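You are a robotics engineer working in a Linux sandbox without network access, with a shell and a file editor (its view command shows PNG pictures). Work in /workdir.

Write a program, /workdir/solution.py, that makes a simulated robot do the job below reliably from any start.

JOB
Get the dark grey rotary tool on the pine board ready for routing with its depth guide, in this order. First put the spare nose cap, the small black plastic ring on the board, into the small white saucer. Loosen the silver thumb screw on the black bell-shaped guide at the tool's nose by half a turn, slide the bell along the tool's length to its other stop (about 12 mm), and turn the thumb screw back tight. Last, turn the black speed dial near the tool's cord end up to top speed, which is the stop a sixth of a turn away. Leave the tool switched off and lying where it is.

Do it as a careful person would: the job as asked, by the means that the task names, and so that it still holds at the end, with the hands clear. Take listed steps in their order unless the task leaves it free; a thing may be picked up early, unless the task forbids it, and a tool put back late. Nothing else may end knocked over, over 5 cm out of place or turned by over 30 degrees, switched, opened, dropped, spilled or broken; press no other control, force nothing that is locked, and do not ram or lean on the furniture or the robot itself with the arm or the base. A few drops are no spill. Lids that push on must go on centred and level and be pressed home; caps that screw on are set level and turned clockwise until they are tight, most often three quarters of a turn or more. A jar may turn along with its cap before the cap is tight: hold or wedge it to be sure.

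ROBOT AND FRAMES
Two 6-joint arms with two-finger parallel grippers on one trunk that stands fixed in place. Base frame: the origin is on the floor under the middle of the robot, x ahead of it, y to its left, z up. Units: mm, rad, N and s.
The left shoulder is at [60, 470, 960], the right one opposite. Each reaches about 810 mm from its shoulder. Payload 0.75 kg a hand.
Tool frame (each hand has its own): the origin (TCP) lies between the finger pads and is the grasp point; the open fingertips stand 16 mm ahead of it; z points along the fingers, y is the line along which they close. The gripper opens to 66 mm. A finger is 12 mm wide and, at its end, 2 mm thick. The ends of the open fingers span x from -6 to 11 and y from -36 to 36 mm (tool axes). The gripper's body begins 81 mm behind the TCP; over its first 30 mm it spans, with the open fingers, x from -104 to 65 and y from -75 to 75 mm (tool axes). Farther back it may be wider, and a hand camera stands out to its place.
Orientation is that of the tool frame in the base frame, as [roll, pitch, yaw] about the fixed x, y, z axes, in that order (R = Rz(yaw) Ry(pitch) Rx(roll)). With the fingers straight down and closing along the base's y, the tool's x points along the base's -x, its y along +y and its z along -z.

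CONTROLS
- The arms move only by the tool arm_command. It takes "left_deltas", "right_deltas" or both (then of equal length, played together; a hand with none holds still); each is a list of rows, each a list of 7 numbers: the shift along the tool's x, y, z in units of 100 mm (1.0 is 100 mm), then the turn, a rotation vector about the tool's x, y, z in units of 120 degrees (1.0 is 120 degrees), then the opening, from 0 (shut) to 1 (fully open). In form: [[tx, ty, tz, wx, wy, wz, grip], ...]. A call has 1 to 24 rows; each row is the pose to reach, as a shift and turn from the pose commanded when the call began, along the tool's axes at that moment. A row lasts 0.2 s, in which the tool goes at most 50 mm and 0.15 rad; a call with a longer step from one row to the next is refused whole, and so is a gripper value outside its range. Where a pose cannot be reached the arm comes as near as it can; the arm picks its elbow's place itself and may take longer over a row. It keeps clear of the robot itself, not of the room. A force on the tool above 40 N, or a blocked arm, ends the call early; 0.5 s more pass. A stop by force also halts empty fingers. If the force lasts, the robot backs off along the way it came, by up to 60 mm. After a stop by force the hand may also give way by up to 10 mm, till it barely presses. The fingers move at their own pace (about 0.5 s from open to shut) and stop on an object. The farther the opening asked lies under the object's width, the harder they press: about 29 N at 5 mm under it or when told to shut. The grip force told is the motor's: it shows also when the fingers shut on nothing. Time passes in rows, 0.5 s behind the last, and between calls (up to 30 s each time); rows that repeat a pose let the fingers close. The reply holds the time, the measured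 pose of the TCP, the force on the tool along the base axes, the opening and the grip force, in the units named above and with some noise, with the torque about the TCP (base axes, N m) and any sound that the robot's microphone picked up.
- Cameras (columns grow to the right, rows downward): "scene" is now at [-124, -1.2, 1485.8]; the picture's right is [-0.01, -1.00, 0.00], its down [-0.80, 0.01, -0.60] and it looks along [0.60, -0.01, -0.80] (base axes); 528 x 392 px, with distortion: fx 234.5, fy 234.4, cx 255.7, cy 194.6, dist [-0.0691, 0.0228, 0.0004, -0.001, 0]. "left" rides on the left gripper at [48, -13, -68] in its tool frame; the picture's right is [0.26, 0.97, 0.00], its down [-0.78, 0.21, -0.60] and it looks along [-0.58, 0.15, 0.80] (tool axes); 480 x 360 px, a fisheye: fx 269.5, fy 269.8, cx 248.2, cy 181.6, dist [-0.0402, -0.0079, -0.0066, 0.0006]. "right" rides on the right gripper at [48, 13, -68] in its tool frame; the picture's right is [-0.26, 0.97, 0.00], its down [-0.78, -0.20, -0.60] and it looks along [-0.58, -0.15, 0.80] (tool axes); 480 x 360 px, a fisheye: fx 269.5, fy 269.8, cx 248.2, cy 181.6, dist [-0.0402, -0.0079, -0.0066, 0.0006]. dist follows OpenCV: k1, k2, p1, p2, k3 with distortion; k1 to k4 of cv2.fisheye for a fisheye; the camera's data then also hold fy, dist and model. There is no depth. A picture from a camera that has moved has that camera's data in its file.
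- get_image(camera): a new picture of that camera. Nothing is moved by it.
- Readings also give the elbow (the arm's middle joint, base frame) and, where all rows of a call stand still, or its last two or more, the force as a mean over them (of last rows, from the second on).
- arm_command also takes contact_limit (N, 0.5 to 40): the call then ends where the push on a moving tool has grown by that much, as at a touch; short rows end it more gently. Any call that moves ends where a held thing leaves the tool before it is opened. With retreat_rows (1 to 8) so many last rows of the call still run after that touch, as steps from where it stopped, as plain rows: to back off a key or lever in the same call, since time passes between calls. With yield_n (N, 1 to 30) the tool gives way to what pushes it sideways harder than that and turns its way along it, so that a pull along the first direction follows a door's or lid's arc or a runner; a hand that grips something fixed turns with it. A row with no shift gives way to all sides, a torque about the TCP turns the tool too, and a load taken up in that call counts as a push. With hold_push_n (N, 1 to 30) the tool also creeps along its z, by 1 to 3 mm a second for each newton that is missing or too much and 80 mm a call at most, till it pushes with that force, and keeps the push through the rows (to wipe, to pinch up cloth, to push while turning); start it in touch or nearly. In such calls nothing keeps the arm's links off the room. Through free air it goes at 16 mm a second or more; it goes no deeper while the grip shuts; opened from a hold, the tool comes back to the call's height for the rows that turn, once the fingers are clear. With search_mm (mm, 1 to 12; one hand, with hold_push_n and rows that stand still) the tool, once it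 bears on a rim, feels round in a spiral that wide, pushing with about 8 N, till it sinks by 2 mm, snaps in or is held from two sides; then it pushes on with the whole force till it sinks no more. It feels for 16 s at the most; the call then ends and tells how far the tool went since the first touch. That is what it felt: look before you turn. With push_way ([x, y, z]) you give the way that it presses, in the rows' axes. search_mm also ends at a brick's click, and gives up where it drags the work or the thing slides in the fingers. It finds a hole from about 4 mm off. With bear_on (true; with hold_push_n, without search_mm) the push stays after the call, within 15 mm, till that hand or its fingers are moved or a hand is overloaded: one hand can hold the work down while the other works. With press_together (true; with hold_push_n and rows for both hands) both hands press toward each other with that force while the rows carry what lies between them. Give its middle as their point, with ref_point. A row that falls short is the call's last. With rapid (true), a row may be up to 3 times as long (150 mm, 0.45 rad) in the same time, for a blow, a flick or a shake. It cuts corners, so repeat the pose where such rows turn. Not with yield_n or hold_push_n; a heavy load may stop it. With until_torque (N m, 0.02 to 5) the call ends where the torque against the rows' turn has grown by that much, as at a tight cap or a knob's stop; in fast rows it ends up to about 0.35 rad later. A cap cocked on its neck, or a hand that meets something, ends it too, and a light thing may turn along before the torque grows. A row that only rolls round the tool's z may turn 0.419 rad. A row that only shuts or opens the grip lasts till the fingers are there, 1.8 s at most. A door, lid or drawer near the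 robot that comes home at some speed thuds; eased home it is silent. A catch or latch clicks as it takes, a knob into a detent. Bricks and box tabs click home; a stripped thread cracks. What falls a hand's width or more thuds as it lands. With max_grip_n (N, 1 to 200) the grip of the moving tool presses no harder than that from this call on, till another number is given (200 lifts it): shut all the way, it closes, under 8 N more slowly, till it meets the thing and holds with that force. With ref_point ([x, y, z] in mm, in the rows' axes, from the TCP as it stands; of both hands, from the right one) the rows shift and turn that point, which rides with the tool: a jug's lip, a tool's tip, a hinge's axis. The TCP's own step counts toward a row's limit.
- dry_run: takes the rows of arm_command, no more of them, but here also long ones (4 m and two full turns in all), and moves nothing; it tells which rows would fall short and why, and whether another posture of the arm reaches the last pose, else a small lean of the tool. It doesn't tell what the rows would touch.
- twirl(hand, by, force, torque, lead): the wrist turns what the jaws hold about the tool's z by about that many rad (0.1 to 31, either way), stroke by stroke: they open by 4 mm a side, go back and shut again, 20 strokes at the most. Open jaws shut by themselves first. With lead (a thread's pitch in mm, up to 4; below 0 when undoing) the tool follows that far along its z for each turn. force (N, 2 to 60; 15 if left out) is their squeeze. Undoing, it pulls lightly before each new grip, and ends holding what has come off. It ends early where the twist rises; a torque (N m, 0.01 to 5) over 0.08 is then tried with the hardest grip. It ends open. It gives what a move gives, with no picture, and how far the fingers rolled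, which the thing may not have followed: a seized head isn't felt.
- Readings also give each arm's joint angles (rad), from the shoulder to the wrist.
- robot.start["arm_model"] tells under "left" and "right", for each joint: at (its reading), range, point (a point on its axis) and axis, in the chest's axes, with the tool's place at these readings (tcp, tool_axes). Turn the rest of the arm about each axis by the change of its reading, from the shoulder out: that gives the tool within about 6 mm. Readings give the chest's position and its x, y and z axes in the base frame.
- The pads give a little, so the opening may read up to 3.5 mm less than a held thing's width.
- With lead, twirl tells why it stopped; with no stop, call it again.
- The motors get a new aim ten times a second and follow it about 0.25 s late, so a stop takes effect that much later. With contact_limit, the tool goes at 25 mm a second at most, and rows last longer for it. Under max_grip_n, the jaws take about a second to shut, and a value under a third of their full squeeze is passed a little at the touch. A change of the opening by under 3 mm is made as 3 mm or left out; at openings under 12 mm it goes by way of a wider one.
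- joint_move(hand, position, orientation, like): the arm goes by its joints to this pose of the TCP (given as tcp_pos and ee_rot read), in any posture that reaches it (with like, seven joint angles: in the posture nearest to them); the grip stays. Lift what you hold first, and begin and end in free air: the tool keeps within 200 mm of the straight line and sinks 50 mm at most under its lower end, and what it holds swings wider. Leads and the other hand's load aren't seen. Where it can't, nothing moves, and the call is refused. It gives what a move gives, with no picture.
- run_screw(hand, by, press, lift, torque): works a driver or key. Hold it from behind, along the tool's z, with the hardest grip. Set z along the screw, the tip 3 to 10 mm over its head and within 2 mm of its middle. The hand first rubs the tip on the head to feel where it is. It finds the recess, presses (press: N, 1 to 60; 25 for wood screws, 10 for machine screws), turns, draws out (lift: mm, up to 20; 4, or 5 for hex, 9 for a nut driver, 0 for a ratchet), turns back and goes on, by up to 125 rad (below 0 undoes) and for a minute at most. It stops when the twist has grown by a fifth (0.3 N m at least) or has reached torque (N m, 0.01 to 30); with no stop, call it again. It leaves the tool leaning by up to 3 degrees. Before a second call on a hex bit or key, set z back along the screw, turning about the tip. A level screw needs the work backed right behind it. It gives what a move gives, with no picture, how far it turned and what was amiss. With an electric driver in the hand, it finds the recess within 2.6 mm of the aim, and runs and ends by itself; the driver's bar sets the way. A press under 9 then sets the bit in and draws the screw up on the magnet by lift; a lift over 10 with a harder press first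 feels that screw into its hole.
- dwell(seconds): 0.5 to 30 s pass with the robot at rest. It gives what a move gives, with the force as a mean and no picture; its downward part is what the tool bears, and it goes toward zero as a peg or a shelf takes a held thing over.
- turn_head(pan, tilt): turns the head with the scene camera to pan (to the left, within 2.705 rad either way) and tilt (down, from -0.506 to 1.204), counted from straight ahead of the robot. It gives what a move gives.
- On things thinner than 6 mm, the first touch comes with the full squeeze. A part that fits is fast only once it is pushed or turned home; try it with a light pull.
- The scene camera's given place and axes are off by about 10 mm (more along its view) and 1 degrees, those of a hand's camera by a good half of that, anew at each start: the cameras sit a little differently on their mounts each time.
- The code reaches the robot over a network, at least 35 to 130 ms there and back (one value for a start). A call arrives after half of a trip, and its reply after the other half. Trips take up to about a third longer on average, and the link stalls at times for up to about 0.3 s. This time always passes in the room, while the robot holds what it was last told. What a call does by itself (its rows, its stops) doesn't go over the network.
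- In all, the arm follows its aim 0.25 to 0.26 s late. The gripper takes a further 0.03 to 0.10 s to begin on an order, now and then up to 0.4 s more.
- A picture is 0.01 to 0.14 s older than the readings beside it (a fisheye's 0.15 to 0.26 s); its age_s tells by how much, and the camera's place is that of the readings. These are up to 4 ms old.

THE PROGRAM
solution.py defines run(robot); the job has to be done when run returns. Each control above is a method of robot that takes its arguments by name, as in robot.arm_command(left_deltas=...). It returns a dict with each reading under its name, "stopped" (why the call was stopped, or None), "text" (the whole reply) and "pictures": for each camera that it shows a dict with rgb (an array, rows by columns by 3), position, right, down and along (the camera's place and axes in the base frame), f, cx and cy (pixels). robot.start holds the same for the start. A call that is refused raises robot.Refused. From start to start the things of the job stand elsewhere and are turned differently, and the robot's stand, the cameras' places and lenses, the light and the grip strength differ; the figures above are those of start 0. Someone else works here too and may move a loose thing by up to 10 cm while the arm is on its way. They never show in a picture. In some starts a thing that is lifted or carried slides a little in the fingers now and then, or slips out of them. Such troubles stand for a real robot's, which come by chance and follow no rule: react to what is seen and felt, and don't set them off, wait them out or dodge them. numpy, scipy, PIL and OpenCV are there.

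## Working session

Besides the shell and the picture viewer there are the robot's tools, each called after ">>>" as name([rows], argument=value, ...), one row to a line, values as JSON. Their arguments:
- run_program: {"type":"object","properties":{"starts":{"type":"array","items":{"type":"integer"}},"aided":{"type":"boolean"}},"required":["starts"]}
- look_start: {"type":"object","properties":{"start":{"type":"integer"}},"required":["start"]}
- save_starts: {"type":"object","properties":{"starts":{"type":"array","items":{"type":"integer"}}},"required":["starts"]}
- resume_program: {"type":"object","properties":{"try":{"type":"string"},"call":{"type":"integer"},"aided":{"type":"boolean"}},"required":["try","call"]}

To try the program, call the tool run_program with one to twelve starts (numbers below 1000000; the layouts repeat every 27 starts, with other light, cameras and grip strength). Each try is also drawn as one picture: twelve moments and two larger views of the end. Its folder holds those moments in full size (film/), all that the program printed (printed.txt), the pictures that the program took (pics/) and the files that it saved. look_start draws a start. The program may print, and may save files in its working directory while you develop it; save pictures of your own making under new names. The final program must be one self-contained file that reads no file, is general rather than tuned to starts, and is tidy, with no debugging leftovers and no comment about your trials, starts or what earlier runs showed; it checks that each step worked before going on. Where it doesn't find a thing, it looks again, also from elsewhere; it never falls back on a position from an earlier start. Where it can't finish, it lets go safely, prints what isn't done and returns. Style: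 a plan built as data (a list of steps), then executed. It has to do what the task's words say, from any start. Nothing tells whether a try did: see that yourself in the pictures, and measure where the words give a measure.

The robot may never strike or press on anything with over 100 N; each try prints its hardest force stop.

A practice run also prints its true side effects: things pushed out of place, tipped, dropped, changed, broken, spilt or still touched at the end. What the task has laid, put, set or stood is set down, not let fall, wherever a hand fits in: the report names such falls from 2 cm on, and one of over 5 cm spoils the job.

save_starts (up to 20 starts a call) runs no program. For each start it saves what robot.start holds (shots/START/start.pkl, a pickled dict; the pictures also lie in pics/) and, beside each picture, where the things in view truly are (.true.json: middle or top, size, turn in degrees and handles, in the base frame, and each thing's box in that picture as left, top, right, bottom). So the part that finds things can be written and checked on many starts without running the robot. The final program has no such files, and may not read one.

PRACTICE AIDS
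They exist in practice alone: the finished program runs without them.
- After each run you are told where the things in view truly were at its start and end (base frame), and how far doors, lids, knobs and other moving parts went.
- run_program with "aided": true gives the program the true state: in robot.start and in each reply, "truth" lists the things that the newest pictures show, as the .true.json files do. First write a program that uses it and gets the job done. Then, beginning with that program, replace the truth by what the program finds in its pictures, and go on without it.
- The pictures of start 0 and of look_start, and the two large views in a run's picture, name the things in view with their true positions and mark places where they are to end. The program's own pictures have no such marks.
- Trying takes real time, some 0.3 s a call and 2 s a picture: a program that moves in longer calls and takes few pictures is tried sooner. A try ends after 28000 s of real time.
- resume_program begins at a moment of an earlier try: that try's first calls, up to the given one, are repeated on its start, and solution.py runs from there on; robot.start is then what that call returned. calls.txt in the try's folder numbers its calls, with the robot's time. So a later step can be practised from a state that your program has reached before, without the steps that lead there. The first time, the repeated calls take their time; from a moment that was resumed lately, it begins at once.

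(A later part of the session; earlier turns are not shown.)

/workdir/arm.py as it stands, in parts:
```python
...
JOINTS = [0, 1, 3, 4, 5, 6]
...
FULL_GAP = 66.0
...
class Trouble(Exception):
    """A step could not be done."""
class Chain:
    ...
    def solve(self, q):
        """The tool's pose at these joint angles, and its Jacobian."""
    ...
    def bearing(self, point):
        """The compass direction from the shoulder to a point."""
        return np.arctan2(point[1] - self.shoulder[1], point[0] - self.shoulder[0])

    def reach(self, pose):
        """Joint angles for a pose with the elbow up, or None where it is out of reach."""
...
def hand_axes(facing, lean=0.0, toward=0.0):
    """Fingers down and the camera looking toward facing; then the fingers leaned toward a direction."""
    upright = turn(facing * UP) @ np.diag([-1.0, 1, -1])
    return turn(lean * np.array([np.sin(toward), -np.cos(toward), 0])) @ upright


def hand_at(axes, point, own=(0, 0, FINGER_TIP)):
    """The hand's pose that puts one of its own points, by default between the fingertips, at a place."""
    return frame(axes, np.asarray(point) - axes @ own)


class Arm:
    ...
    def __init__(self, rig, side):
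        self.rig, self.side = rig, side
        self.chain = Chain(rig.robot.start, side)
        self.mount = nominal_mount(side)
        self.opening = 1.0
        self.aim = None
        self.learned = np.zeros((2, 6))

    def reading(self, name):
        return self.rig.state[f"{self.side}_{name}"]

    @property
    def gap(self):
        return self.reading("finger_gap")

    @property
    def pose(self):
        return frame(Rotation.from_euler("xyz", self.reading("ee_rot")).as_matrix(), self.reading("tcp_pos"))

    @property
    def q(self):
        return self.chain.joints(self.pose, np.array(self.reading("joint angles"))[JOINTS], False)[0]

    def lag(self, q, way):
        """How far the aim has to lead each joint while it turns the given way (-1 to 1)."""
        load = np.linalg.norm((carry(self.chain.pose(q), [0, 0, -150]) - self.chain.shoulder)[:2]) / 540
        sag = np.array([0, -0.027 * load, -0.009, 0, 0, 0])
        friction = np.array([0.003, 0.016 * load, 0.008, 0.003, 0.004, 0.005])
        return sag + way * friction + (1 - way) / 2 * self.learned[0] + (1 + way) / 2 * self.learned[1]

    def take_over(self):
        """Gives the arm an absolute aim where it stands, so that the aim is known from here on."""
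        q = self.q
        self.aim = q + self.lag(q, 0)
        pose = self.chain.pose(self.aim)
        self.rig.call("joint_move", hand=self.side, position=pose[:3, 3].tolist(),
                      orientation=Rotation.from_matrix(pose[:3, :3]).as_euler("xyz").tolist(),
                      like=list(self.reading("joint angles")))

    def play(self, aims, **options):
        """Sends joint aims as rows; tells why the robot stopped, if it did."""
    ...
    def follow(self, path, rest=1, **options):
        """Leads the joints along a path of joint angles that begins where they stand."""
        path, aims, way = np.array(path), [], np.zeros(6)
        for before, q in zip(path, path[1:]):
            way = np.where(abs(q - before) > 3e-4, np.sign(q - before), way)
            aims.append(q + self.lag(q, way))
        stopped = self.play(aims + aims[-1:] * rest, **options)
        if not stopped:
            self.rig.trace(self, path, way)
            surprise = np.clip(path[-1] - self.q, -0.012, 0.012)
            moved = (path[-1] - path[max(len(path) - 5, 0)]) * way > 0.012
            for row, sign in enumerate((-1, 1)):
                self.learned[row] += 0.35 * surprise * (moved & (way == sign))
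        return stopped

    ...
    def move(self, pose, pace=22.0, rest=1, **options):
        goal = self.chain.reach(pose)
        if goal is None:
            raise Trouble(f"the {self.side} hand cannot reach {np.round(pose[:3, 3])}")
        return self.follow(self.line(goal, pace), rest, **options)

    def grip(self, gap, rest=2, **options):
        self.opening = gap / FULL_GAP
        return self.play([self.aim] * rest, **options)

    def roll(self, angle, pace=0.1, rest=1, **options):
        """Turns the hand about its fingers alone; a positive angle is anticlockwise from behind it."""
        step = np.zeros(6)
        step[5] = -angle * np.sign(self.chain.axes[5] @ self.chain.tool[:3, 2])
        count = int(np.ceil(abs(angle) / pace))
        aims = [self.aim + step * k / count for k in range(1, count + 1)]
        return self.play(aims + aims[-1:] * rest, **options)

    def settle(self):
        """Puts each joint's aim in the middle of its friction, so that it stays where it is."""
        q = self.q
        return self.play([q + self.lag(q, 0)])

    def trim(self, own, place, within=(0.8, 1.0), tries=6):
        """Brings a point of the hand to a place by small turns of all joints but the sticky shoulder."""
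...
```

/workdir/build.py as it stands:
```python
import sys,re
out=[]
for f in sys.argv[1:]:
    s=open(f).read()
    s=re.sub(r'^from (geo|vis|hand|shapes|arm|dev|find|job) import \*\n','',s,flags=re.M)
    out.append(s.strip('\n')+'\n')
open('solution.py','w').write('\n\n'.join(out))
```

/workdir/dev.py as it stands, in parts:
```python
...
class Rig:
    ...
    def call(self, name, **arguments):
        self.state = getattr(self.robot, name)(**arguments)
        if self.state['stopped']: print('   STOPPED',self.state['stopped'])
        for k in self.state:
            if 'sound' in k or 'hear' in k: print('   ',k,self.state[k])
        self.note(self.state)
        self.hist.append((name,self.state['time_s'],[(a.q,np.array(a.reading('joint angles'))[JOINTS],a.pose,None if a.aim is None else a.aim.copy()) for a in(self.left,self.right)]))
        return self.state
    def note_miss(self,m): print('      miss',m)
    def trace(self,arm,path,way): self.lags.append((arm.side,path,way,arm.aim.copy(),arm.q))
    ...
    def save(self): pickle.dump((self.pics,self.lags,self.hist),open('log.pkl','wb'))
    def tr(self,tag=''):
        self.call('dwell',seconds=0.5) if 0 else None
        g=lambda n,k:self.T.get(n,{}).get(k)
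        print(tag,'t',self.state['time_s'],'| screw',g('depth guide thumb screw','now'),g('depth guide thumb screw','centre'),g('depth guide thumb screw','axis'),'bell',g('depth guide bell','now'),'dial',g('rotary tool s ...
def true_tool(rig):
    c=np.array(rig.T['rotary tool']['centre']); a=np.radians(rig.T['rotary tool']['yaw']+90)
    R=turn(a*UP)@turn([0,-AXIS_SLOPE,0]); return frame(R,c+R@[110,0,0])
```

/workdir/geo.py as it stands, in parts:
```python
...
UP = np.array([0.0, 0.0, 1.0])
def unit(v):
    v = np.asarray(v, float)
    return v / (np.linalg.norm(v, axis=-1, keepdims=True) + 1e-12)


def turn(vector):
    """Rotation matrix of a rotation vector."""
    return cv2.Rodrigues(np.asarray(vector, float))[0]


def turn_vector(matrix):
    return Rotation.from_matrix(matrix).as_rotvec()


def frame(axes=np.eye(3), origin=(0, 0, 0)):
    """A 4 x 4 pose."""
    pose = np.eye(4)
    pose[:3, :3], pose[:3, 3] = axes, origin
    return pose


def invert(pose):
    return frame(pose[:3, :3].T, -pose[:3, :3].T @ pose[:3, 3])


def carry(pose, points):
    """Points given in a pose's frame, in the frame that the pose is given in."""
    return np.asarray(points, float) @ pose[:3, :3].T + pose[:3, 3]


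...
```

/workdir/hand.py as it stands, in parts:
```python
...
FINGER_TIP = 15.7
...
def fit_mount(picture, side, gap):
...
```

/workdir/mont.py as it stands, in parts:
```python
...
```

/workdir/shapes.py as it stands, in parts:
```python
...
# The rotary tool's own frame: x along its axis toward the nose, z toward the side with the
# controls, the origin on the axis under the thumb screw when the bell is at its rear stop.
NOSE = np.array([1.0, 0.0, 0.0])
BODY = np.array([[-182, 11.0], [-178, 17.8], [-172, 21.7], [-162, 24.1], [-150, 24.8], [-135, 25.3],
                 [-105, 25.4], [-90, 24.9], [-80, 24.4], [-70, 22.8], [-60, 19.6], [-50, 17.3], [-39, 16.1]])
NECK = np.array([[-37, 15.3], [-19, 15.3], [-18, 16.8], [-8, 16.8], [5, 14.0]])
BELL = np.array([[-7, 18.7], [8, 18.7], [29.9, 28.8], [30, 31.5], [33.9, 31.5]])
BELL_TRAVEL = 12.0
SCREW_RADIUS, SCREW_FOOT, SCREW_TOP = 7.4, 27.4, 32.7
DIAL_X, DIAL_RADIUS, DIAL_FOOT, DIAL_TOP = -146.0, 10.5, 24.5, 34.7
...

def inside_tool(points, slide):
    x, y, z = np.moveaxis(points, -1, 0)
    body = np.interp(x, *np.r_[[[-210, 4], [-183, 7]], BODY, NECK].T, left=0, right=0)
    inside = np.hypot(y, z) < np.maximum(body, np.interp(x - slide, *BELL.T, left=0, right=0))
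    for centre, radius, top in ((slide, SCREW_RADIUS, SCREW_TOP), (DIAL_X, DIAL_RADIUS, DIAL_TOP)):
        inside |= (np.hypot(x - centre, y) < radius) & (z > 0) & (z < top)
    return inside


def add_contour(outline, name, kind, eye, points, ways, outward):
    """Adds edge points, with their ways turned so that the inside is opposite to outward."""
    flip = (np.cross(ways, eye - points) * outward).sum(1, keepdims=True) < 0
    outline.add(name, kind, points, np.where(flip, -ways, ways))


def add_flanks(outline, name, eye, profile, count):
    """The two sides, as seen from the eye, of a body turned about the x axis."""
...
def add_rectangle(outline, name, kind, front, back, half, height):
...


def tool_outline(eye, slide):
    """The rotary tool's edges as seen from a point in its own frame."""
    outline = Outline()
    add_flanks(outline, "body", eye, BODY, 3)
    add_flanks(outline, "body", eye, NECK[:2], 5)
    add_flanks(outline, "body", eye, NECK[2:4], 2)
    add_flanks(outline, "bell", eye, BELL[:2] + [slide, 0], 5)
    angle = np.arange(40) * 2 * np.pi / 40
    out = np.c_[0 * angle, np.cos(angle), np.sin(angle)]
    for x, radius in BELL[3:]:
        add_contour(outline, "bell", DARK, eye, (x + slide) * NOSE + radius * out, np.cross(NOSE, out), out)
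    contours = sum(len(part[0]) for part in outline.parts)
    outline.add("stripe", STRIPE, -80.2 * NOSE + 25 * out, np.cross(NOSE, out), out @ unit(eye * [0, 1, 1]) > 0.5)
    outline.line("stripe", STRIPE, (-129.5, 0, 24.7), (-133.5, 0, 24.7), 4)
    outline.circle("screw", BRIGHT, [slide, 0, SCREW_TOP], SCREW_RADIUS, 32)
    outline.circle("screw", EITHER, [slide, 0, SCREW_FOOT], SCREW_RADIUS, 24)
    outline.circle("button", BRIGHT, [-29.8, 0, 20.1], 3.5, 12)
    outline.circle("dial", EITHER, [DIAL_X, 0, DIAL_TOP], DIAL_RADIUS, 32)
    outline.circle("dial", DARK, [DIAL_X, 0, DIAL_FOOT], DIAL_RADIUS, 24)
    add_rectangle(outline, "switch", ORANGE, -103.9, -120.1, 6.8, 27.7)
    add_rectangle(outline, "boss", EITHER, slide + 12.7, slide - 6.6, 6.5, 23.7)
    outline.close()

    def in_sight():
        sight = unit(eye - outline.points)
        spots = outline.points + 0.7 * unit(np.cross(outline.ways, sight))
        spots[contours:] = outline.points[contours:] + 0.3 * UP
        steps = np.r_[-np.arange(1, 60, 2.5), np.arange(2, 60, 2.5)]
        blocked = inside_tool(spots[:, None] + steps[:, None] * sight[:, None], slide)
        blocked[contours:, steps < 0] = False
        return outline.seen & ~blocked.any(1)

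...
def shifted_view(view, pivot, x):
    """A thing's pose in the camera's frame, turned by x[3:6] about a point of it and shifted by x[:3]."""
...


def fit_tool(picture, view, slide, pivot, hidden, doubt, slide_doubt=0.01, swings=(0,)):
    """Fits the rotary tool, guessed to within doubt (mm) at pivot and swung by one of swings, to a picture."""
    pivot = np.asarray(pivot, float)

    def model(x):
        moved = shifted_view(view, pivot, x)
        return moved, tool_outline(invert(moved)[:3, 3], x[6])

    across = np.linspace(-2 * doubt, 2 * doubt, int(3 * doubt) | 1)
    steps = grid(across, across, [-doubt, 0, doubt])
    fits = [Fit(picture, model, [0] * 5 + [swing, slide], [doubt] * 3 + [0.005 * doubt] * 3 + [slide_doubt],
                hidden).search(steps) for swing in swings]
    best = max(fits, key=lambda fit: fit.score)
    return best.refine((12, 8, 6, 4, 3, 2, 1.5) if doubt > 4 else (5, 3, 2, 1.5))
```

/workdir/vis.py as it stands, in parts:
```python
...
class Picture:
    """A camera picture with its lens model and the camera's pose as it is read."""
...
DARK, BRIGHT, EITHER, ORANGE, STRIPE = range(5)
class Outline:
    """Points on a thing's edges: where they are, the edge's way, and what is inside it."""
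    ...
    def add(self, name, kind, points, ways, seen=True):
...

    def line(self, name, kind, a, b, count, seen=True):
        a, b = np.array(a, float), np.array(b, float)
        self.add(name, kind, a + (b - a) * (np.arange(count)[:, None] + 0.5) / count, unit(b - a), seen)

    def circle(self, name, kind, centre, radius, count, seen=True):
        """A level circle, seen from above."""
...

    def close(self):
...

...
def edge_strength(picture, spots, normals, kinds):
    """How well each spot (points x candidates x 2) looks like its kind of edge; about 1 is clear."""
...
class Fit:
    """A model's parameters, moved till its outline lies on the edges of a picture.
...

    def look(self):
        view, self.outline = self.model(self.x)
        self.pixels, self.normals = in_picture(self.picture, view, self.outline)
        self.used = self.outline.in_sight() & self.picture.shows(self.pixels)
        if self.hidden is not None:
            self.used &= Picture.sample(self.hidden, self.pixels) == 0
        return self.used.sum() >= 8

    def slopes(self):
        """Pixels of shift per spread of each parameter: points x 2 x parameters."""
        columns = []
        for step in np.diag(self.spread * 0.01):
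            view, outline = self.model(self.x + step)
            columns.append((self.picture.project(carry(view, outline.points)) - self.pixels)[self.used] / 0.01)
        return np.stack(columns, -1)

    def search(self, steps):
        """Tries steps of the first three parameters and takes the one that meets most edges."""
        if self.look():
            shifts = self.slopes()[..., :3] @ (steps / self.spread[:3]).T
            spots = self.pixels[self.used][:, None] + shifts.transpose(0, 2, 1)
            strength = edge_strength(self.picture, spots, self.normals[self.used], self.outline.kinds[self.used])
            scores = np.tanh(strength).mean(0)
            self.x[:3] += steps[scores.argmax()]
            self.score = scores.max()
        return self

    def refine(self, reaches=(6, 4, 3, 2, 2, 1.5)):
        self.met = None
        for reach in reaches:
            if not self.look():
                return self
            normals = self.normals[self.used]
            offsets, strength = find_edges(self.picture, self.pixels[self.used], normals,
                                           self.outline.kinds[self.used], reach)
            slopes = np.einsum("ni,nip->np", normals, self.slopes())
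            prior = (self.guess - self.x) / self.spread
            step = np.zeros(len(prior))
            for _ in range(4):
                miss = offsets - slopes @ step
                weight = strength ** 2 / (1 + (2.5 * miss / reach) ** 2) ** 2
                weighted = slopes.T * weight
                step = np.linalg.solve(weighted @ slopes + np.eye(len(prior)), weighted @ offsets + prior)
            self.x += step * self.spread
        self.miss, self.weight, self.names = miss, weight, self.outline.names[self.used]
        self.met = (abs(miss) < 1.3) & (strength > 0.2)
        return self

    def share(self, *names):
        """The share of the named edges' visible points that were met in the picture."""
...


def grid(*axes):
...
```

```bash
cd /workdir && head -26 runs/011_start1/printed.txt | cut -c1-200
```

```text
[ 0.75  0.93  0.56  0.    1.65 -0.  ]
dwell dt 1.6119999999999999
   0   0   0   0   0   0   0   0   0   0   0   0   0   0   0   0   0   0   0   0   0   0   0   0   0   0
   1   0   0   0   0   0  -2  -2  -2  -2  -2  -2  -2  -4  -4  -4  -4  -4  -4  -4  -4  -5  -5  -5  -5  -5
   2  12  12  13  13  13  15  15  15  15  15  15  15  15  17  17  17  17  17  17  17  17  17  17  17  17
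   4  -2  -2  -2  -4  -4  -4  -4  -4  -4  -4  -4  -4  -4  -4  -4  -4  -4  -4  -4  -4  -4  -4  -4  -4  -4
   6  -1  -1  -2  -2  -2  -1  -1  -1  -1  -1  -1  -1  -1  -1  -1  -0  -0  -0  -0  -0  -0  -0   0   0   0
zero dt 1.0120000000000002
   0   0   0   0   0   0   0   0   0   0   0   0   0   0   0   0   0   0   0   0   0   0   0   0   0   0
   1  -5  -5  -5  -5  -5  -5  -5  -5  -5  -5  -5  -5  -5  -7  -7  -7  -7  -7  -7  -7  -7  -7  -7  -7  -7
   2  17  17  17  17  17  17  17  17  17  17  17  17  17  17  17  17  17  17  17  17  17  17  17  17  17
   4  -4  -4  -4  -4  -4  -4  -4  -4  -4  -4  -4  -4  -4  -4  -4  -4  -4  -4  -4  -4  -4  -4  -4  -4  -4
   6   0   0   0   0   0   1   1   1   1   1   1   1   1   1   1   1   1   1   1   1   1   1   1   1   1
jm dt 0.8159999999999996
   0   0   0   0   0   0   0   0   0   0   0   0   0   0   0   0   0   0   0   0   0   0   0   0   0   0
   1  -7  -7  -7  -7  -7  -7  -7  -7  -7  -7  -5  -5  -5  -5  -5  -5  -5  -5  -5  -5  -5  -5  -5  -5  -5
   2   8   6   6   6   6   6   6   6   6   6   6   6   6   6   6   6   6   6   5   5   5   5   5   5   5
   4   2   2   2   2   2   2   2   2   2   2   2   2   2   2   2   2   2   2   2   2   2   2   2   2   2
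   6   4   4   4   4   4   4   4   4   4   4   4   4   4   4   4   4   4   4   4   4   4   4   4   4   4
zero dt 1.0160000000000002
   0  -2  -2  -2  -2  -2  -2  -2  -2  -2  -2  -2  -2  -2  -2  -2  -2  -2  -2  -2  -2  -2  -2  -2  -2  -2
   1  -5  -5  -5  -5  -5  -5  -5  -5  -5  -5  -5  -5  -5  -5  -5  -5  -5  -5  -5  -5  -5  -5  -5  -5  -5
   2   5   5   5   5   5   5   5   5   5   5   5   5   5   5   5   5   5   5   5   5   5   5   5   5   5
   4   2   2   2   2   2   2   2   2   2   2   2   2   2   2   2   2   2   2   2   2   2   2   2   2   2
   6   4   4   4   4   4   4   4   4   4   4   4   4   4   4   4   4   4   4   4   4   4   4   4   4   3
[ 0.72  0.4   1.51  0.    1.23 -0.  ]
```

```bash
cd /workdir && cat > e6.py <<'E'
from dev import *
def run(robot):
    rig=Rig(robot)
    L,R=rig.left,rig.right
    L.take_over(); R.take_over()
    R.move(hand_at(hand_axes(0),[300,-450,1020]))
    raw=lambda: np.array(L.reading('joint angles'))[JOINTS]
    for P in ([480,77,900],):
        b=L.chain.bearing(P)
        L.move(hand_at(hand_axes(b),P))
        L.learned[:]=0
        q=L.q; a0=q+L.lag(q,0); a0[2]=q[2]; r0=raw(); print(r0)
        def jm(a=a0):
            pose=L.chain.pose(a); L.aim=a.copy()
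            rig.call("joint_move", hand='left', position=pose[:3, 3].tolist(),orientation=Rotation.from_matrix(pose[:3, :3]).as_euler("xyz").tolist(),like=list(L.reading("joint angles")))
        row=lambda *r: rig.call('arm_command',left_deltas=[list(r)+[1]]*2)
        e=np.eye(6)/1000
        for name,f in (('tinyroll',lambda k:row(0,0,0,0,0,0.0004)),('roll+-',lambda k:row(0,0,0,0,0,0.05*(-1)**k)),('z+-',lambda k:row(0,0,0.03*(-1)**k,0,0,0)),
              ('elbow row',lambda k:L.play([a0+e[2]*10*(k%2)]*2)),('elbow jm',lambda k:jm(a0+e[2]*10*(k%2))),('elbow jm ramp',lambda k:jm(a0+e[2]*3*(k if k<12 else 24-k))),('roll jm',lambda k:jm(a0+e[5]*500*(k%2)))):
            jm(); jm(); o=[];t0=rig.state['time_s']
            for k in range(24): f(k); o.append(np.r_[(raw()-r0)*1000,L.pose[2,3]-P[2]-16])
            o=np.array(o); print(name,'dt',(rig.state['time_s']-t0)/24)
            for j in (1,2,4,5): print('  ',j,' '.join('%3.0f'%x for x in o[:,j]))
    rig.save()
E
python3 build.py geo.py vis.py hand.py shapes.py arm.py dev.py e6.py
```

```text
(no output)
```

>>> run_program(starts=[1], aided=true)

```text
start 1: the program ran to its end; ended at 186 s after 186 calls; force stops 0; side effects: none; picture: runs/012_start1/film.png
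truly, at the start (base frame, mm): nose cap middle [515.0, -26.0, 786.0], turned 90.0 degrees; oil saucer middle [348.0, 194.0, 794.0], turned 69.0 degrees; depth guide thumb screw middle [460.0, 77.0, 838.0], turned to 0.0 degrees (shut 0.0, open 180.0); depth guide bell middle [460.0, 60.0, 812.0], slid to -0.0 (shut 0.0, open 12.0); rotary tool speed dial middle [460.0, 223.0, 835.0], turned to 120.0 degrees (shut 0.0, open 180.0); collet wrench middle [410.0, -37.0, 780.0], turned 99.0 degrees; rotary tool power switch middle [460.0, 189.0, 834.0], slid to 0.0 (shut 0.0, open 13.0); spiral cutting bit middle [459.0, -8.0, 780.0], turned 163.0 degrees; disc grinding stone middle [478.0, -34.0, 785.0], turned -74.0 degrees; rotary tool middle [460.0, 186.0, 805.0], turned -180.0 degrees; depth guide middle [460.0, 79.0, 808.0], turned -180.0 degrees; shaft lock button middle [460.0, 106.0, 825.0], slid to -0.0 (shut 0.0, open 3.0); pine board middle [437.0, 133.0, 769.0], turned 104.0 degrees; polishing compound block middle [690.0, 350.0, 771.0], turned 96.0 degrees; sanding block middle [690.0, 490.0, 775.0], turned 170.0 degrees
truly, at the end (base frame, mm): nose cap middle [515.0, -26.0, 786.0], turned 90.0 degrees; oil saucer middle [348.0, 194.0, 794.0], turned 69.0 degrees; depth guide thumb screw middle [460.0, 77.0, 838.0], turned to 0.0 degrees (shut 0.0, open 180.0); depth guide bell middle [460.0, 60.0, 812.0], slid to -0.0 (shut 0.0, open 12.0); rotary tool speed dial middle [460.0, 223.0, 835.0], turned to 120.0 degrees (shut 0.0, open 180.0); shaft lock button middle [460.0, 106.0, 825.0], slid to -0.0 (shut 0.0, open 3.0); collet nut middle [460.0, 74.0, 809.0], turned to 0.0 degrees (shut 0.0, open 180.0); depth guide middle [460.0, 79.0, 808.0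], turned -180.0 degrees; router bit middle [460.0, 61.0, 809.0], turned -180.0 degrees; rotary tool power switch middle [460.0, 189.0, 834.0], slid to 0.0 (shut 0.0, open 13.0); rotary tool middle [460.0, 186.0, 805.0], turned -180.0 degrees; spiral cutting bit middle [459.0, -8.0, 780.0], turned 163.0 degrees; pine board middle [437.0, 133.0, 769.0], turned 104.0 degrees; disc grinding stone middle [478.0, -34.0, 785.0], turned -74.0 degrees; collet wrench middle [410.0, -37.0, 780.0], turned 99.0 degrees; rotary tool cord middle [762.0, -9.0, 769.0]
truly, parts that move: depth guide thumb screw turns from 0 (shut) to 180 (open) degrees: 0 at the start, 0 to 0 on the way, 0 at the end; depth guide bell slides from 0 (shut) to 12 (open) mm: -0 at the start, -0 to -0 on the way, -0 at the end; rotary tool speed dial turns from 0 (shut) to 180 (open) degrees: 120 at the start, 120 to 120 on the way, 120 at the end; rotary tool power switch slides from 0 (shut) to 13 (open) mm: 0 at the start, 0 to 0 on the way, 0 at the end; shaft lock button slides from 0 (shut) to 3 (open) mm: -0 at the start, -0 to -0 on the way, -0 at the end; collet nut turns from 0 (shut) to 180 (open) degrees: 0 at the start, 0 to 0 on the way, 0 at the end
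2  -2  -2  -2  -2  -2  -2   0  -2  -2  -2
   2   7   7   9  -2 -16  -9  -9  -9  -2  -2   5   2  -2 -14   2   0  -4  -9  -9  -9  -7   9   9  12
   4   2   2  -4  10  17  10  10  10   5   5   0   7   9  14   3   7   9  12  12  12   9   0   0  -5
   5 -99  -8 -97  -1 -103  -5 -103  -7 -97  -5 -96  -5 -96  -7 -101  -5 -99  -7 -103  -3 -99  -3 -97  -3
z+- dt 1.0125
   1  -4  -4  -4  -4  -4  -4  -4  -4  -4  -4  -4  -4  -5  -5  -5  -5  -5  -4  -5  -5  -5  -5  -5  -5
   2  21  19  19  14  14  14  14  14  17  17  17  17  24  24  24  17  16   7  12  12  17  17  17  10
   4 -12 -11  -9  -4  -4  -4  -4  -4 -11  -7  -7  -9 -14 -14 -14  -5  -5   0  -7  -5 -11  -7  -7  -2
   5  -3  -3  -3  -3  -3  -3  -3  -3  -3  -3  -3  -3  -3  -3  -3  -3  -3  -3  -3  -3  -3  -3  -3  -3
elbow row dt 1.0249999999999997
   1  -5  -5  -5  -5  -5  -5  -5  -5  -5  -5  -5  -5  -5  -5  -5  -5  -5  -5  -5  -5  -5  -5  -5  -5
   2   5  16  14  24  17  21   5  31  12  12   5  14  -4  21   5   9  10  10  12  14   3   9   2   7
   4   2   0  -4  -7  -5  -7   5 -11   2  -2   5  -2  10  -4   3   3  -5   2  -5  -5   7   9   7   5
   5  -3  -3  -3  -3  -3  -3  -3  -3  -3  -3  -3  -3  -3  -3  -3  -3  -3  -3  -3  -3  -3  -3  -3  -3
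elbow jm dt 0.8333333333333334
   1  -5  -5  -5  -5  -5  -5  -5  -5  -5  -5  -5  -5  -5  -5  -5  -5  -5  -5  -5  -5  -5  -5  -5  -5
   2  14  23  10  10   9  12  12  14  10  14   9   9   7  24  -7  12   3  24   9  10   9  23   7   7
   4  -4  -7  -2   5   5   0  -2   3   2   0   2   3   3  -9  12   2   7  -5   2   3   2  -5   3   5
   5  -3  -3  -3  -3  -3  -3  -3  -3  -3  -3  -3  -3  -3  -3  -3  -3  -3  -3  -3  -3  -3  -3  -3  -3
elbow jm ramp dt 0.8125
   1  -5  -5  -5  -5  -5  -5  -5  -7  -5  -7  -7  -7  -7  -7  -7  -5  -5  -5  -5  -5  -5  -5  -5  -5
   2  16  21  14   7  28  28  26  31  31  31  38  37  45  45  44  21  19  17  19  21  21  12   5   5
   4  -5  -9   2   5  -7  -2   0  -4  -4  -4   3   3  -5  -4  -2  12  12  12  10  -2   0   5   9   3
   5  -3  -3  -3  -3  -3  -3  -3  -3  -3  -3  -3  -3  -3  -3  -3  -3  -3  -3  -3  -3  -3  -3  -3  -3
roll jm dt 1.1541666666666661
   1  -5  -5  -5  -5  -5  -5  -5  -5  -5  -5  -5  -5  -5  -5  -5  -5  -5  -5  -5  -4  -5  -5  -5  -4
   2   2   2   7   7   9   2   5   5   7  -7   7   5   7  -5   9   7   2   0   7  -5   5   7   5  -7
   4   5   5   0   0   0   5   2   2   0  12  -2   5   2   9  -2   2   7   7   0  10  -2   2   2  12
   5  -3 492   9 492  11 492   5 494  11 491   7 492   4 492   5 494   5 496   7 494  11 492  11 496
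```

```bash
cd /workdir && head -21 runs/012_start1/printed.txt | cut -c1-200
```

```text
[ 0.75  0.92  0.58  0.    1.65 -0.  ]
tinyroll dt 1.0125000000000002
   1   0   0   0   0   0   0   0   0   0   0   0  -2  -2  -2   0   0   0   0   0  -2  -2  -2   0   0
   2   0   2   2   2   2   2   2   0   0   0   0   0   2   0   0  -2  -2  -2  -4  -4  -2  -2  -2  -4
   4   0   0   0   0   0   2   2   2   2   2   2   2   2   7   7   7   7   9   9   9   9   9   9  10
   5   0   0   0   0   0   0   0  -3  -3  -3  -3  -3  -3  -8  -8  -8  -8  -8  -8 -10 -10 -10 -10 -17
roll+- dt 1.0250000000000001
   1  -2  -2  -2  -2   0  -2  -2  -2  -2  -2  -2  -2  -2  -2  -2  -2  -2  -2  -2  -2   0  -2  -2  -2
   2   7   7   9  -2 -16  -9  -9  -9  -2  -2   5   2  -2 -14   2   0  -4  -9  -9  -9  -7   9   9  12
   4   2   2  -4  10  17  10  10  10   5   5   0   7   9  14   3   7   9  12  12  12   9   0   0  -5
   5 -99  -8 -97  -1 -103  -5 -103  -7 -97  -5 -96  -5 -96  -7 -101  -5 -99  -7 -103  -3 -99  -3 -97  -3
z+- dt 1.0125
   1  -4  -4  -4  -4  -4  -4  -4  -4  -4  -4  -4  -4  -5  -5  -5  -5  -5  -4  -5  -5  -5  -5  -5  -5
   2  21  19  19  14  14  14  14  14  17  17  17  17  24  24  24  17  16   7  12  12  17  17  17  10
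   4 -12 -11  -9  -4  -4  -4  -4  -4 -11  -7  -7  -9 -14 -14 -14  -5  -5   0  -7  -5 -11  -7  -7  -2
   5  -3  -3  -3  -3  -3  -3  -3  -3  -3  -3  -3  -3  -3  -3  -3  -3  -3  -3  -3  -3  -3  -3  -3  -3
elbow row dt 1.0249999999999997
   1  -5  -5  -5  -5  -5  -5  -5  -5  -5  -5  -5  -5  -5  -5  -5  -5  -5  -5  -5  -5  -5  -5  -5  -5
   2   5  16  14  24  17  21   5  31  12  12   5  14  -4  21   5   9  10  10  12  14   3   9   2   7
   4   2   0  -4  -7  -5  -7   5 -11   2  -2   5  -2  10  -4   3   3  -5   2  -5  -5   7   9   7   5
   5  -3  -3  -3  -3  -3  -3  -3  -3  -3  -3  -3  -3  -3  -3  -3  -3  -3  -3  -3  -3  -3  -3  -3  -3
```

```bash
cd /workdir && python3 - <<'E'
import json,glob,numpy as np
for n in range(27):
    T={}
    for f in glob.glob(f'shots/{n}/pics/*.true.json'):
        for t in json.load(open(f))['things']: T[t['name']]=t
    c=np.array(T['rotary tool']['centre']) if 'rotary tool' in T else None
    s=T.get('oil saucer')
    if c is None or s is None: print(n,'missing',list(T)); continue
    o=c+[0,-109,0]; d=np.array(s['centre'])-o
    print(n,'screw',o[:2],'saucer',s['centre'],'along(nose+) %.0f side %.0f'%(-d[1],d[0]),'tilt',s['tilt'])
E
```

```text
0 screw [510.  27.] saucer [411.0, 71.0, 794.0] along(nose+) -44 side -99 tilt 0
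1 screw [460.  77.] saucer [348.0, 194.0, 794.0] along(nose+) -117 side -112 tilt 0
2 screw [510. -23.] saucer [405.0, 92.0, 794.0] along(nose+) -115 side -105 tilt 0
3 screw [510.  27.] saucer [439.0, -60.0, 795.0] along(nose+) 87 side -71 tilt 3
4 screw [510.  27.] saucer [411.0, 139.0, 794.0] along(nose+) -112 side -99 tilt 0
5 screw [460.  27.] saucer [369.0, 29.0, 794.0] along(nose+) -2 side -91 tilt 0
6 screw [510. -23.] saucer [413.0, 2.0, 794.0] along(nose+) -25 side -97 tilt 0
7 screw [510.  77.] saucer [444.0, 16.0, 794.0] along(nose+) 61 side -66 tilt 1
8 screw [510. -23.] saucer [425.0, -4.0, 794.0] along(nose+) -19 side -85 tilt 0
9 screw [510.  27.] saucer [395.0, 152.0, 794.0] along(nose+) -125 side -115 tilt 0
10 screw [510.  77.] saucer [424.0, 107.0, 794.0] along(nose+) -30 side -86 tilt 0
11 screw [510.  27.] saucer [413.0, 90.0, 794.0] along(nose+) -63 side -97 tilt 0
12 screw [510.  27.] saucer [412.0, 87.0, 794.0] along(nose+) -60 side -98 tilt 0
13 screw [510. -23.] saucer [421.0, 2.0, 794.0] along(nose+) -25 side -89 tilt 0
14 screw [510.  27.] saucer [415.0, 47.0, 794.0] along(nose+) -20 side -95 tilt 0
15 screw [510.  27.] saucer [397.0, 142.0, 794.0] along(nose+) -115 side -113 tilt 0
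16 screw [510.  27.] saucer [406.0, 103.0, 794.0] along(nose+) -76 side -104 tilt 0
17 screw [560.  27.] saucer [457.0, 109.0, 794.0] along(nose+) -82 side -103 tilt 0
18 screw [510. -23.] saucer [400.0, 85.0, 794.0] along(nose+) -108 side -110 tilt 0
19 screw [510.  27.] saucer [404.0, 75.0, 794.0] along(nose+) -48 side -106 tilt 0
20 screw [460.  27.] saucer [362.0, 116.0, 794.0] along(nose+) -89 side -98 tilt 0
21 screw [460.  77.] saucer [374.0, 33.0, 794.0] along(nose+) 44 side -86 tilt 0
22 screw [510.  27.] saucer [420.0, 37.0, 794.0] along(nose+) -10 side -90 tilt 0
23 screw [510. -23.] saucer [424.0, -58.0, 794.0] along(nose+) 35 side -86 tilt 0
24 screw [460.  77.] saucer [353.0, 198.0, 794.0] along(nose+) -121 side -107 tilt 0
25 screw [510.  27.] saucer [406.0, 86.0, 794.0] along(nose+) -59 side -104 tilt 0
26 screw [510.  27.] saucer [423.0, 54.0, 794.0] along(nose+) -27 side -87 tilt 0
```

```bash
cd /workdir && ls runs/008_start1/pics/*left.png | tail -4 && python3 mont.py 2 1.4 $(ls runs/008_start1/pics/*left.png | tail -6 | sed -n '1p;3p;5p;6p')
```

```text
runs/008_start1/pics/095_left.png
runs/008_start1/pics/098_left.png
runs/008_start1/pics/102_left.png
runs/008_start1/pics/104_left.png
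```

View /workdir/v/a.png

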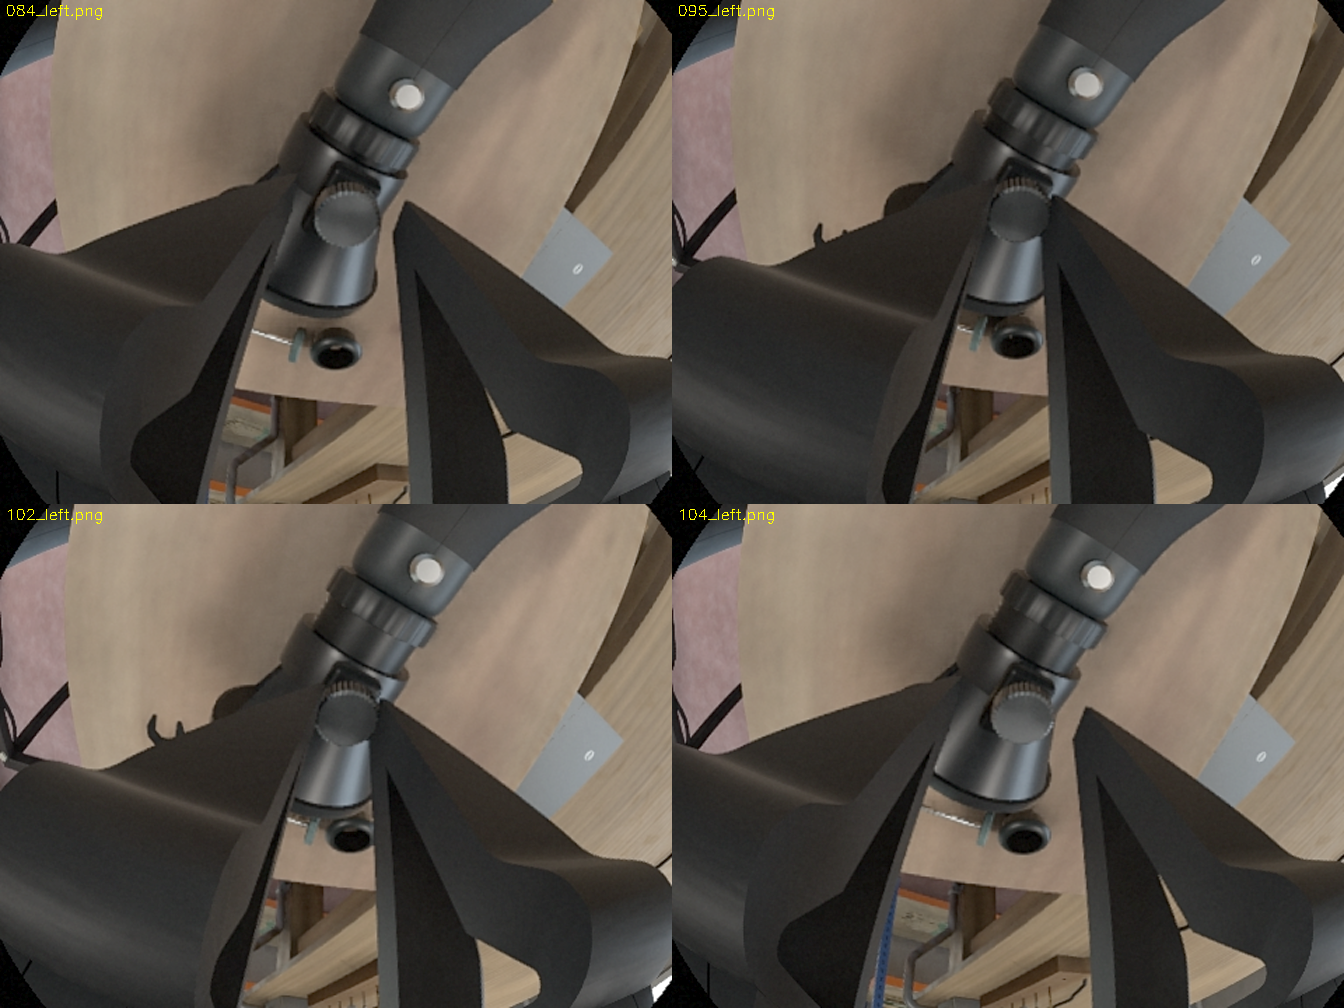

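```bash
cd /workdir && python3 - <<'E'
s=open('vis.py').read()
a=s.index('    def search(self'); b=s.index('    def refine(')
s=s[:a]+'''    def search(self, steps, which=(0, 1, 2)):
        """Tries steps of some parameters and takes the one that meets most edges."""
        if self.look():
            which = list(which)
            shifts = self.slopes(which) @ (steps / self.spread[which]).T
            spots = self.pixels[self.used][:, None] + shifts.transpose(0, 2, 1)
            strength = edge_strength(self.picture, spots, self.normals[self.used], self.outline.kinds[self.used])
            scores = np.tanh(strength).mean(0)
            self.x[which] += steps[scores.argmax()]
            self.score = scores.max()
        return self

'''+s[b:]
s=s.replace('''    def slopes(self):''','''    def slopes(self, which=slice(None)):''').replace("for step in np.diag(self.spread * 0.01):","for step in np.diag(self.spread * 0.01)[which]:")
open('vis.py','w').write(s)

s=open('shapes.py').read()
s=s.replace('''# controls, the origin on the axis under the thumb screw when the bell is at its rear stop.''','''# controls, the origin on the axis under the thumb screw. The body's figures hold while the
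# bell is at its rear stop; as the bell slides out, they fall behind by that much.''')
a=s.index('def inside_tool'); b=s.index('def add_contour')
s=s[:a]+'''def inside_tool(points, slide):
    x, y, z = np.moveaxis(points, -1, 0)
    body = np.interp(x + slide, *np.r_[[[-210, 4], [-183, 7]], BODY, NECK].T, left=0, right=0)
    inside = np.hypot(y, z) < np.maximum(body, np.interp(x, *BELL.T, left=0, right=0))
    for centre, radius, top in ((0, SCREW_RADIUS, SCREW_TOP), (DIAL_X - slide, DIAL_RADIUS, DIAL_TOP)):
        inside |= (np.hypot(x - centre, y) < radius) & (z > 0) & (z < top)
    return inside


'''+s[b:]
a=s.index('def tool_outline'); b=s.index('    outline.close()\n\n    def in_sight')
s=s[:a]+'''def tool_outline(eye, slide):
    """The rotary tool's edges as seen from a point in its own frame."""
    outline = Outline()
    for profile, count in ((BODY, 3), (NECK[:2], 5), (NECK[2:4], 2)):
        add_flanks(outline, "body", eye, profile - [slide, 0], count)
    add_flanks(outline, "bell", eye, BELL[:2], 5)
    angle = np.arange(40) * 2 * np.pi / 40
    out = np.c_[0 * angle, np.cos(angle), np.sin(angle)]
    for x, radius in BELL[3:]:
        add_contour(outline, "bell", DARK, eye, x * NOSE + radius * out, np.cross(NOSE, out), out)
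    contours = sum(len(part[0]) for part in outline.parts)
    outline.add("stripe", STRIPE, (-80.2 - slide) * NOSE + 25 * out, np.cross(NOSE, out),
                out @ unit(eye * [0, 1, 1]) > 0.5)
    outline.line("stripe", STRIPE, (-129.5 - slide, 0, 24.7), (-133.5 - slide, 0, 24.7), 4)
    outline.circle("screw", BRIGHT, [0, 0, SCREW_TOP], SCREW_RADIUS, 32)
    outline.circle("screw", EITHER, [0, 0, SCREW_FOOT], SCREW_RADIUS, 24)
    outline.circle("button", BRIGHT, [-29.8 - slide, 0, 20.1], 3.5, 16)
    outline.circle("dial", EITHER, [DIAL_X - slide, 0, DIAL_TOP], DIAL_RADIUS, 32)
    outline.circle("dial", DARK, [DIAL_X - slide, 0, DIAL_FOOT], DIAL_RADIUS, 24)
    add_rectangle(outline, "switch", ORANGE, -103.9 - slide, -120.1 - slide, 6.8, 27.7)
    add_rectangle(outline, "boss", EITHER, 12.7, -6.6, 6.5, 23.7)
'''+s[b:]
a=s.index('def fit_tool')
s=s[:a]+'''def fit_tool(picture, view, slide, pivot, doubt, swings=(0,), sliding=False):
    """Fits the rotary tool, guessed to within doubt (mm) at pivot and swung by one of swings, to a picture."""
    pivot = np.asarray(pivot, float)

    def model(x):
        moved = shifted_view(view, pivot, x)
        return moved, tool_outline(invert(moved)[:3, 3], x[6])

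    across = np.linspace(-2 * doubt, 2 * doubt, int(3 * doubt) | 1)
    steps = grid(across, across, [-doubt, 0, doubt])
    spread = [doubt] * 3 + [min(0.007 * doubt, 0.06)] * 3 + [3 if sliding else 0.01]
    fits = [Fit(picture, model, [0] * 5 + [swing, slide], spread, picture.hidden).search(steps) for swing in swings]
    fit = max(fits, key=lambda fit: fit.score)
    if doubt > 4:
        fit.refine((12, 8, 6, 4))
    if sliding:
        fit.refine((4, 3)).search(np.arange(-1, BELL_TRAVEL + 1.1, 0.5)[:, None] - fit.x[6], [6])
        fit.guess[6] = fit.x[6]
    return fit.refine((5, 3, 2, 1.5))
'''
open('shapes.py','w').write(s)

s=open('arm.py').read()
a=s.index('    @property\n    def q(self)'); b=s.index('    def take_over')
s=s[:a]+'''    @property
    def q(self):
        """The joint angles, from their coarse readings and the finer one of the tool's pose."""
        q, read = np.array(self.reading("joint angles"))[JOINTS], self.pose
        pose, jacobian = self.chain.solve(q)
        weight = np.array([1, 1, 1, 600, 600, 600.0])
        miss = np.r_[read[:3, 3] - pose[:3, 3], turn_vector(read[:3, :3] @ pose[:3, :3].T)] * weight
        jacobian = jacobian * weight[:, None]
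        return q + np.linalg.solve(jacobian.T @ jacobian + 400.0 ** 2 * np.eye(6), jacobian.T @ miss)

    def lag(self, q, way):
        """How far the aim has to lead each joint while it turns the given way (-1 to 1)."""
        load = np.linalg.norm((carry(self.chain.pose(q), [0, 0, -150]) - self.chain.shoulder)[:2]) / 540
        sag = np.array([0, -0.024 * load, -0.002, 0, 0, 0])
        return sag + way * np.array([0.003, 0.015 * load, 0.004, 0.003, 0.004, 0.005])

'''+s[b:]
s=s.replace("        self.learned = np.zeros((2, 6))\n","")
a=s.index('        stopped = self.play(aims + aims[-1:] * rest, **options)\n        if not stopped:'); b=s.index('    def line(')
s=s[:a]+'''        stopped = self.play(aims + aims[-1:] * rest, **options)
        self.rig.trace(self, path, way)
        return stopped

'''+s[b:]
a=s.index('    def settle('); b=s.index('    def look(')
s=s[:a]+'''    def trim(self, own, place, within=(0.9, 1.2), tries=10):
        """Brings a point of the hand to a place by small turns of all joints but the sticky shoulder."""
        fine, ease = [0, 2, 3, 4], np.array([0.3, 0.5, 1, 1])
        for attempt in range(tries + 1):
            q = self.q
            pose, jacobian = self.chain.solve(q)
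            miss = place - carry(self.pose, own)
            self.rig.note_miss(miss)
            there = np.hypot(*miss[:2]) < within[0] and abs(miss[2]) < within[1]
            if there and abs(self.aim - q - self.lag(q, 0))[1] < 0.009 or attempt == tries:
                return there
            slopes = (jacobian[:3] + np.cross(jacobian[3:].T, pose[:3, :3] @ own).T)[:, fine] * ease
            step = np.zeros(6)
            step[fine] = np.linalg.pinv(slopes) @ miss * ease
            aim = q + step + self.lag(q, np.clip(step / 0.003, -1, 1))
            self.play([(self.aim + aim) / 2, aim, aim])

'''+s[b:]
open('arm.py','w').write(s)
E
cat > job.py <<'E'
from dev import *

SCREW = np.array([0, 0, 30.0])
PINCH = np.array([2.5, 0, FINGER_TIP - 3.0])


def compass(v):
    return np.arctan2(v[1], v[0])


def heading(angle):
    return np.array([np.cos(angle), np.sin(angle), 0])


def least_lean(arm, point, axes_at, own=(0, 0, FINGER_TIP), first=0, spare=12):
    """The first of the hand's orientations, leaned more and more, that reaches a point with room to spare."""
    beyond = point + spare * heading(arm.chain.bearing(point))
    for lean in np.radians(np.arange(first, 60.0)):
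        if arm.chain.reach(hand_at(axes_at(lean), beyond, own)) is not None:
            print('   lean',arm.side,np.degrees(lean).round())
            return axes_at(lean)
    raise Trouble(f"the {arm.side} hand cannot reach {np.round(point)}")


def upright(arm, point, facing=None, own=(0, 0, FINGER_TIP)):
    bearing = arm.chain.bearing(point)
    return least_lean(arm, point, lambda lean: hand_axes(bearing if facing is None else facing, lean, bearing), own)


class Job:
    def __init__(self, rig):
        self.rig, self.left, self.right = rig, rig.left, rig.right
        self.tool, self.slide = true_tool(rig), 0.0

    def spot(self, own):
        return carry(self.tool, own)

    @property
    def dial(self):
        return np.array([DIAL_X - self.slide, 0, 30.5])

    def see(self, arm, pivot=SCREW, doubt=3, sliding=False):
        picture = arm.look()
        view = invert(picture.pose) @ self.tool
        fit = fit_tool(picture, view, self.slide, pivot, doubt, sliding=sliding)
        if fit.share() < 0.6:
            print('  lost', fit.share())
            wide = fit_tool(picture, view, self.slide, pivot, 12, np.radians(np.arange(-15, 16, 3)), sliding)
            wide = fit_tool(picture, wide.model(wide.x)[0], wide.x[6], pivot, 5, sliding=sliding)
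            fit = max(fit, wide, key=Fit.share)
        self.tool, self.slide = picture.pose @ fit.model(fit.x)[0], fit.x[6]
        k=carry(invert(arm.pose)@self.tool,pivot)
        tips=carry(invert(self.tool)@arm.pose,[[x,s*arm.gap/2,FINGER_TIP] for x in(-1,9) for s in (-1,1)])[:,2]
        print('  see',arm.side,fit.x[:3],np.degrees(fit.x[3:6]),'slide %.1f share %.2f %.2f'%(fit.x[6],fit.share(),fit.share('screw')),'in hand',k,'gap',arm.gap,'tipz',tips)
        return picture

    def calibrate(self, arm):
        S, P = self.spot(SCREW), []
        back = heading(arm.chain.bearing(S))
        for off in (-60 * back + 130 * UP, -40 * back + 100 * UP, -10 * back + 80 * UP):
            arm.move(hand_at(upright(arm, S + off), S + off), rest=2)
            P.append(arm.look())
        pic = Picture(self.rig.pics[-1][1], np.max([p.rgb for p in P], 0))
        arm.mount, f = fit_mount(pic, arm.side, arm.gap)
        print('mount', f.x, f.share())

    def park(self, arm):
        s = 1 if arm.side == "left" else -1
        pose = arm.pose
        pose[:3, 3] -= 50 * unit(pose[:3, 2] - UP)
        arm.move(pose, pace=10)
        place = np.array([380, 330 * s, 980])
        arm.move(hand_at(upright(arm, place), place))

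    def come_to(self, arm, part, axes, own, gap):
        arm.opening = gap / FULL_GAP
        way = unit(UP - axes[:, 2])
        for height, pace, doubt in ((55, 22, 10), (25, 8, 5), (11, 4, 3)):
            arm.move(hand_at(axes, self.spot(part) + height * way, own), pace, rest=2)
            self.see(arm, part, doubt)
        arm.move(hand_at(axes, self.spot(part) + 1.5 * UP, own), pace=2)
        arm.trim(own, self.spot(part), (1.5, 2))
        self.see(arm, part)

    def twist(self, arm, part, width, angle, strokes, own, torque, force=15):
        stroke = angle / strokes
        axes = upright(arm, self.spot(part), own=own) @ turn(stroke / 2 * UP)
        self.come_to(arm, part, axes, own, width + 19)
        for k in range(strokes + 2):
            arm.trim(own, self.spot(part))
            arm.grip(0, rest=3, max_grip_n=force)
            self.see(arm, part); self.rig.tr('gripped'); print('   gripf',arm.reading('grasp_force'),arm.reading('moment'))
            q = arm.q[5]
            stopped = arm.roll(stroke, pace=0.07, until_torque=torque)
            rolled = arm.q[5] - q
            self.rig.tr('turned %.1f M %s gap %.1f'%(np.degrees(rolled), arm.reading('moment'),arm.gap)); self.see(arm, part)
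            arm.grip(width + 19)
            if stopped:
                break
            arm.roll(-stroke)
            self.see(arm, part)
        self.rig.tr('open')
        pose = arm.pose; pose[:3, 3] += 50 * unit(UP - pose[:3, 2])
        arm.move(pose, pace=8, rest=2)
        self.see(arm, SCREW, 5, True)

    def pull_bell(self):
        holder, puller = self.left, self.right
        nose = compass(self.tool[:3, 0])
        body = np.array([-120, 0, 0.0])
        own = np.array([3, 0, 4.0])
        axes = least_lean(holder, self.spot(body), lambda lean: hand_axes(nose + np.pi, lean, nose), own, first=12)
        holder.opening = 1.0
        holder.move(hand_at(axes, self.spot(body) + 95 * UP, own), rest=2)
        self.see(holder, body, 10)
        holder.move(hand_at(axes, self.spot(body) + 50 * UP, own), pace=10, rest=2)
        self.see(holder, body, 5)
        holder.move(hand_at(axes, self.spot(body), own), pace=5)
        holder.trim(own, self.spot(body), (1.2, 2.5))
        self.see(holder, body, 4)
        holder.trim(own, self.spot(body), (1.2, 2.5))
        self.rig.tr('before hold')
        holder.grip(0, rest=3, max_grip_n=25)
        self.rig.tr('held gap %.1f'%holder.gap)
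        kept = self.tool
        own = np.array([2.5, 0, FINGER_TIP - 6])
        S = self.spot(SCREW)
        side = np.sign(np.sin(puller.chain.bearing(S) - nose - np.pi))
        axes = least_lean(puller, S, lambda lean: turn(side * lean / 4 * -heading(nose + np.pi)) @ hand_axes(nose, lean, nose + np.pi), own, first=15)
        print(axes)
        puller.move(hand_at(axes, S + 100 * UP + 60 * heading(nose), own))
        self.come_to(puller, SCREW, axes, own, 34)
        puller.trim(own, self.spot(SCREW), (1.2, 1.8))
        puller.grip(0, rest=3, max_grip_n=25)
        self.see(puller, sliding=True); self.rig.tr('gripped')
        start, way = carry(puller.pose, own), self.tool[:3, 0]
        for k in range(1, 6):
            puller.trim(own, start + 3.5 * k * way, tries=1)
            self.see(puller, sliding=True); self.rig.tr('pull')
        puller.grip(34)
        self.see(puller, sliding=True); self.rig.tr('let go')
        self.park(puller)
        holder.grip(66); self.rig.tr('let go')
        self.tool = kept @ frame(origin=self.slide * NOSE)
        pose = holder.pose; pose[2, 3] += 90
        holder.move(pose, pace=8, rest=2)
        self.see(holder, SCREW, 8, True)


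def run(robot):
    rig = Rig(robot)
    try:
        job = Job(rig)
        L, R = rig.left, rig.right
        L.take_over(); R.take_over()
        place = np.array([380, 330, 1000]); L.move(hand_at(upright(L, place), place))
        job.calibrate(R); job.park(R)
        job.calibrate(L); job.see(L, doubt=10)
        job.twist(L, SCREW, 14.8, 3.25, 3, PINCH, 0.06)
        job.pull_bell()
        job.twist(L, SCREW, 14.8, -3.25, 3, PINCH - [2, 0, 0], 0.06)
        job.twist(L, job.dial, 21, 1.2, 1, PINCH, 0.06)
        job.park(L); rig.tr('end')
    finally:
        rig.save()
E
cat > mk.sh <<'E'
python3 build.py geo.py vis.py hand.py shapes.py arm.py dev.py job.py
E
sh mk.sh; python3 -c "import solution"
```

```text
(no output)
```

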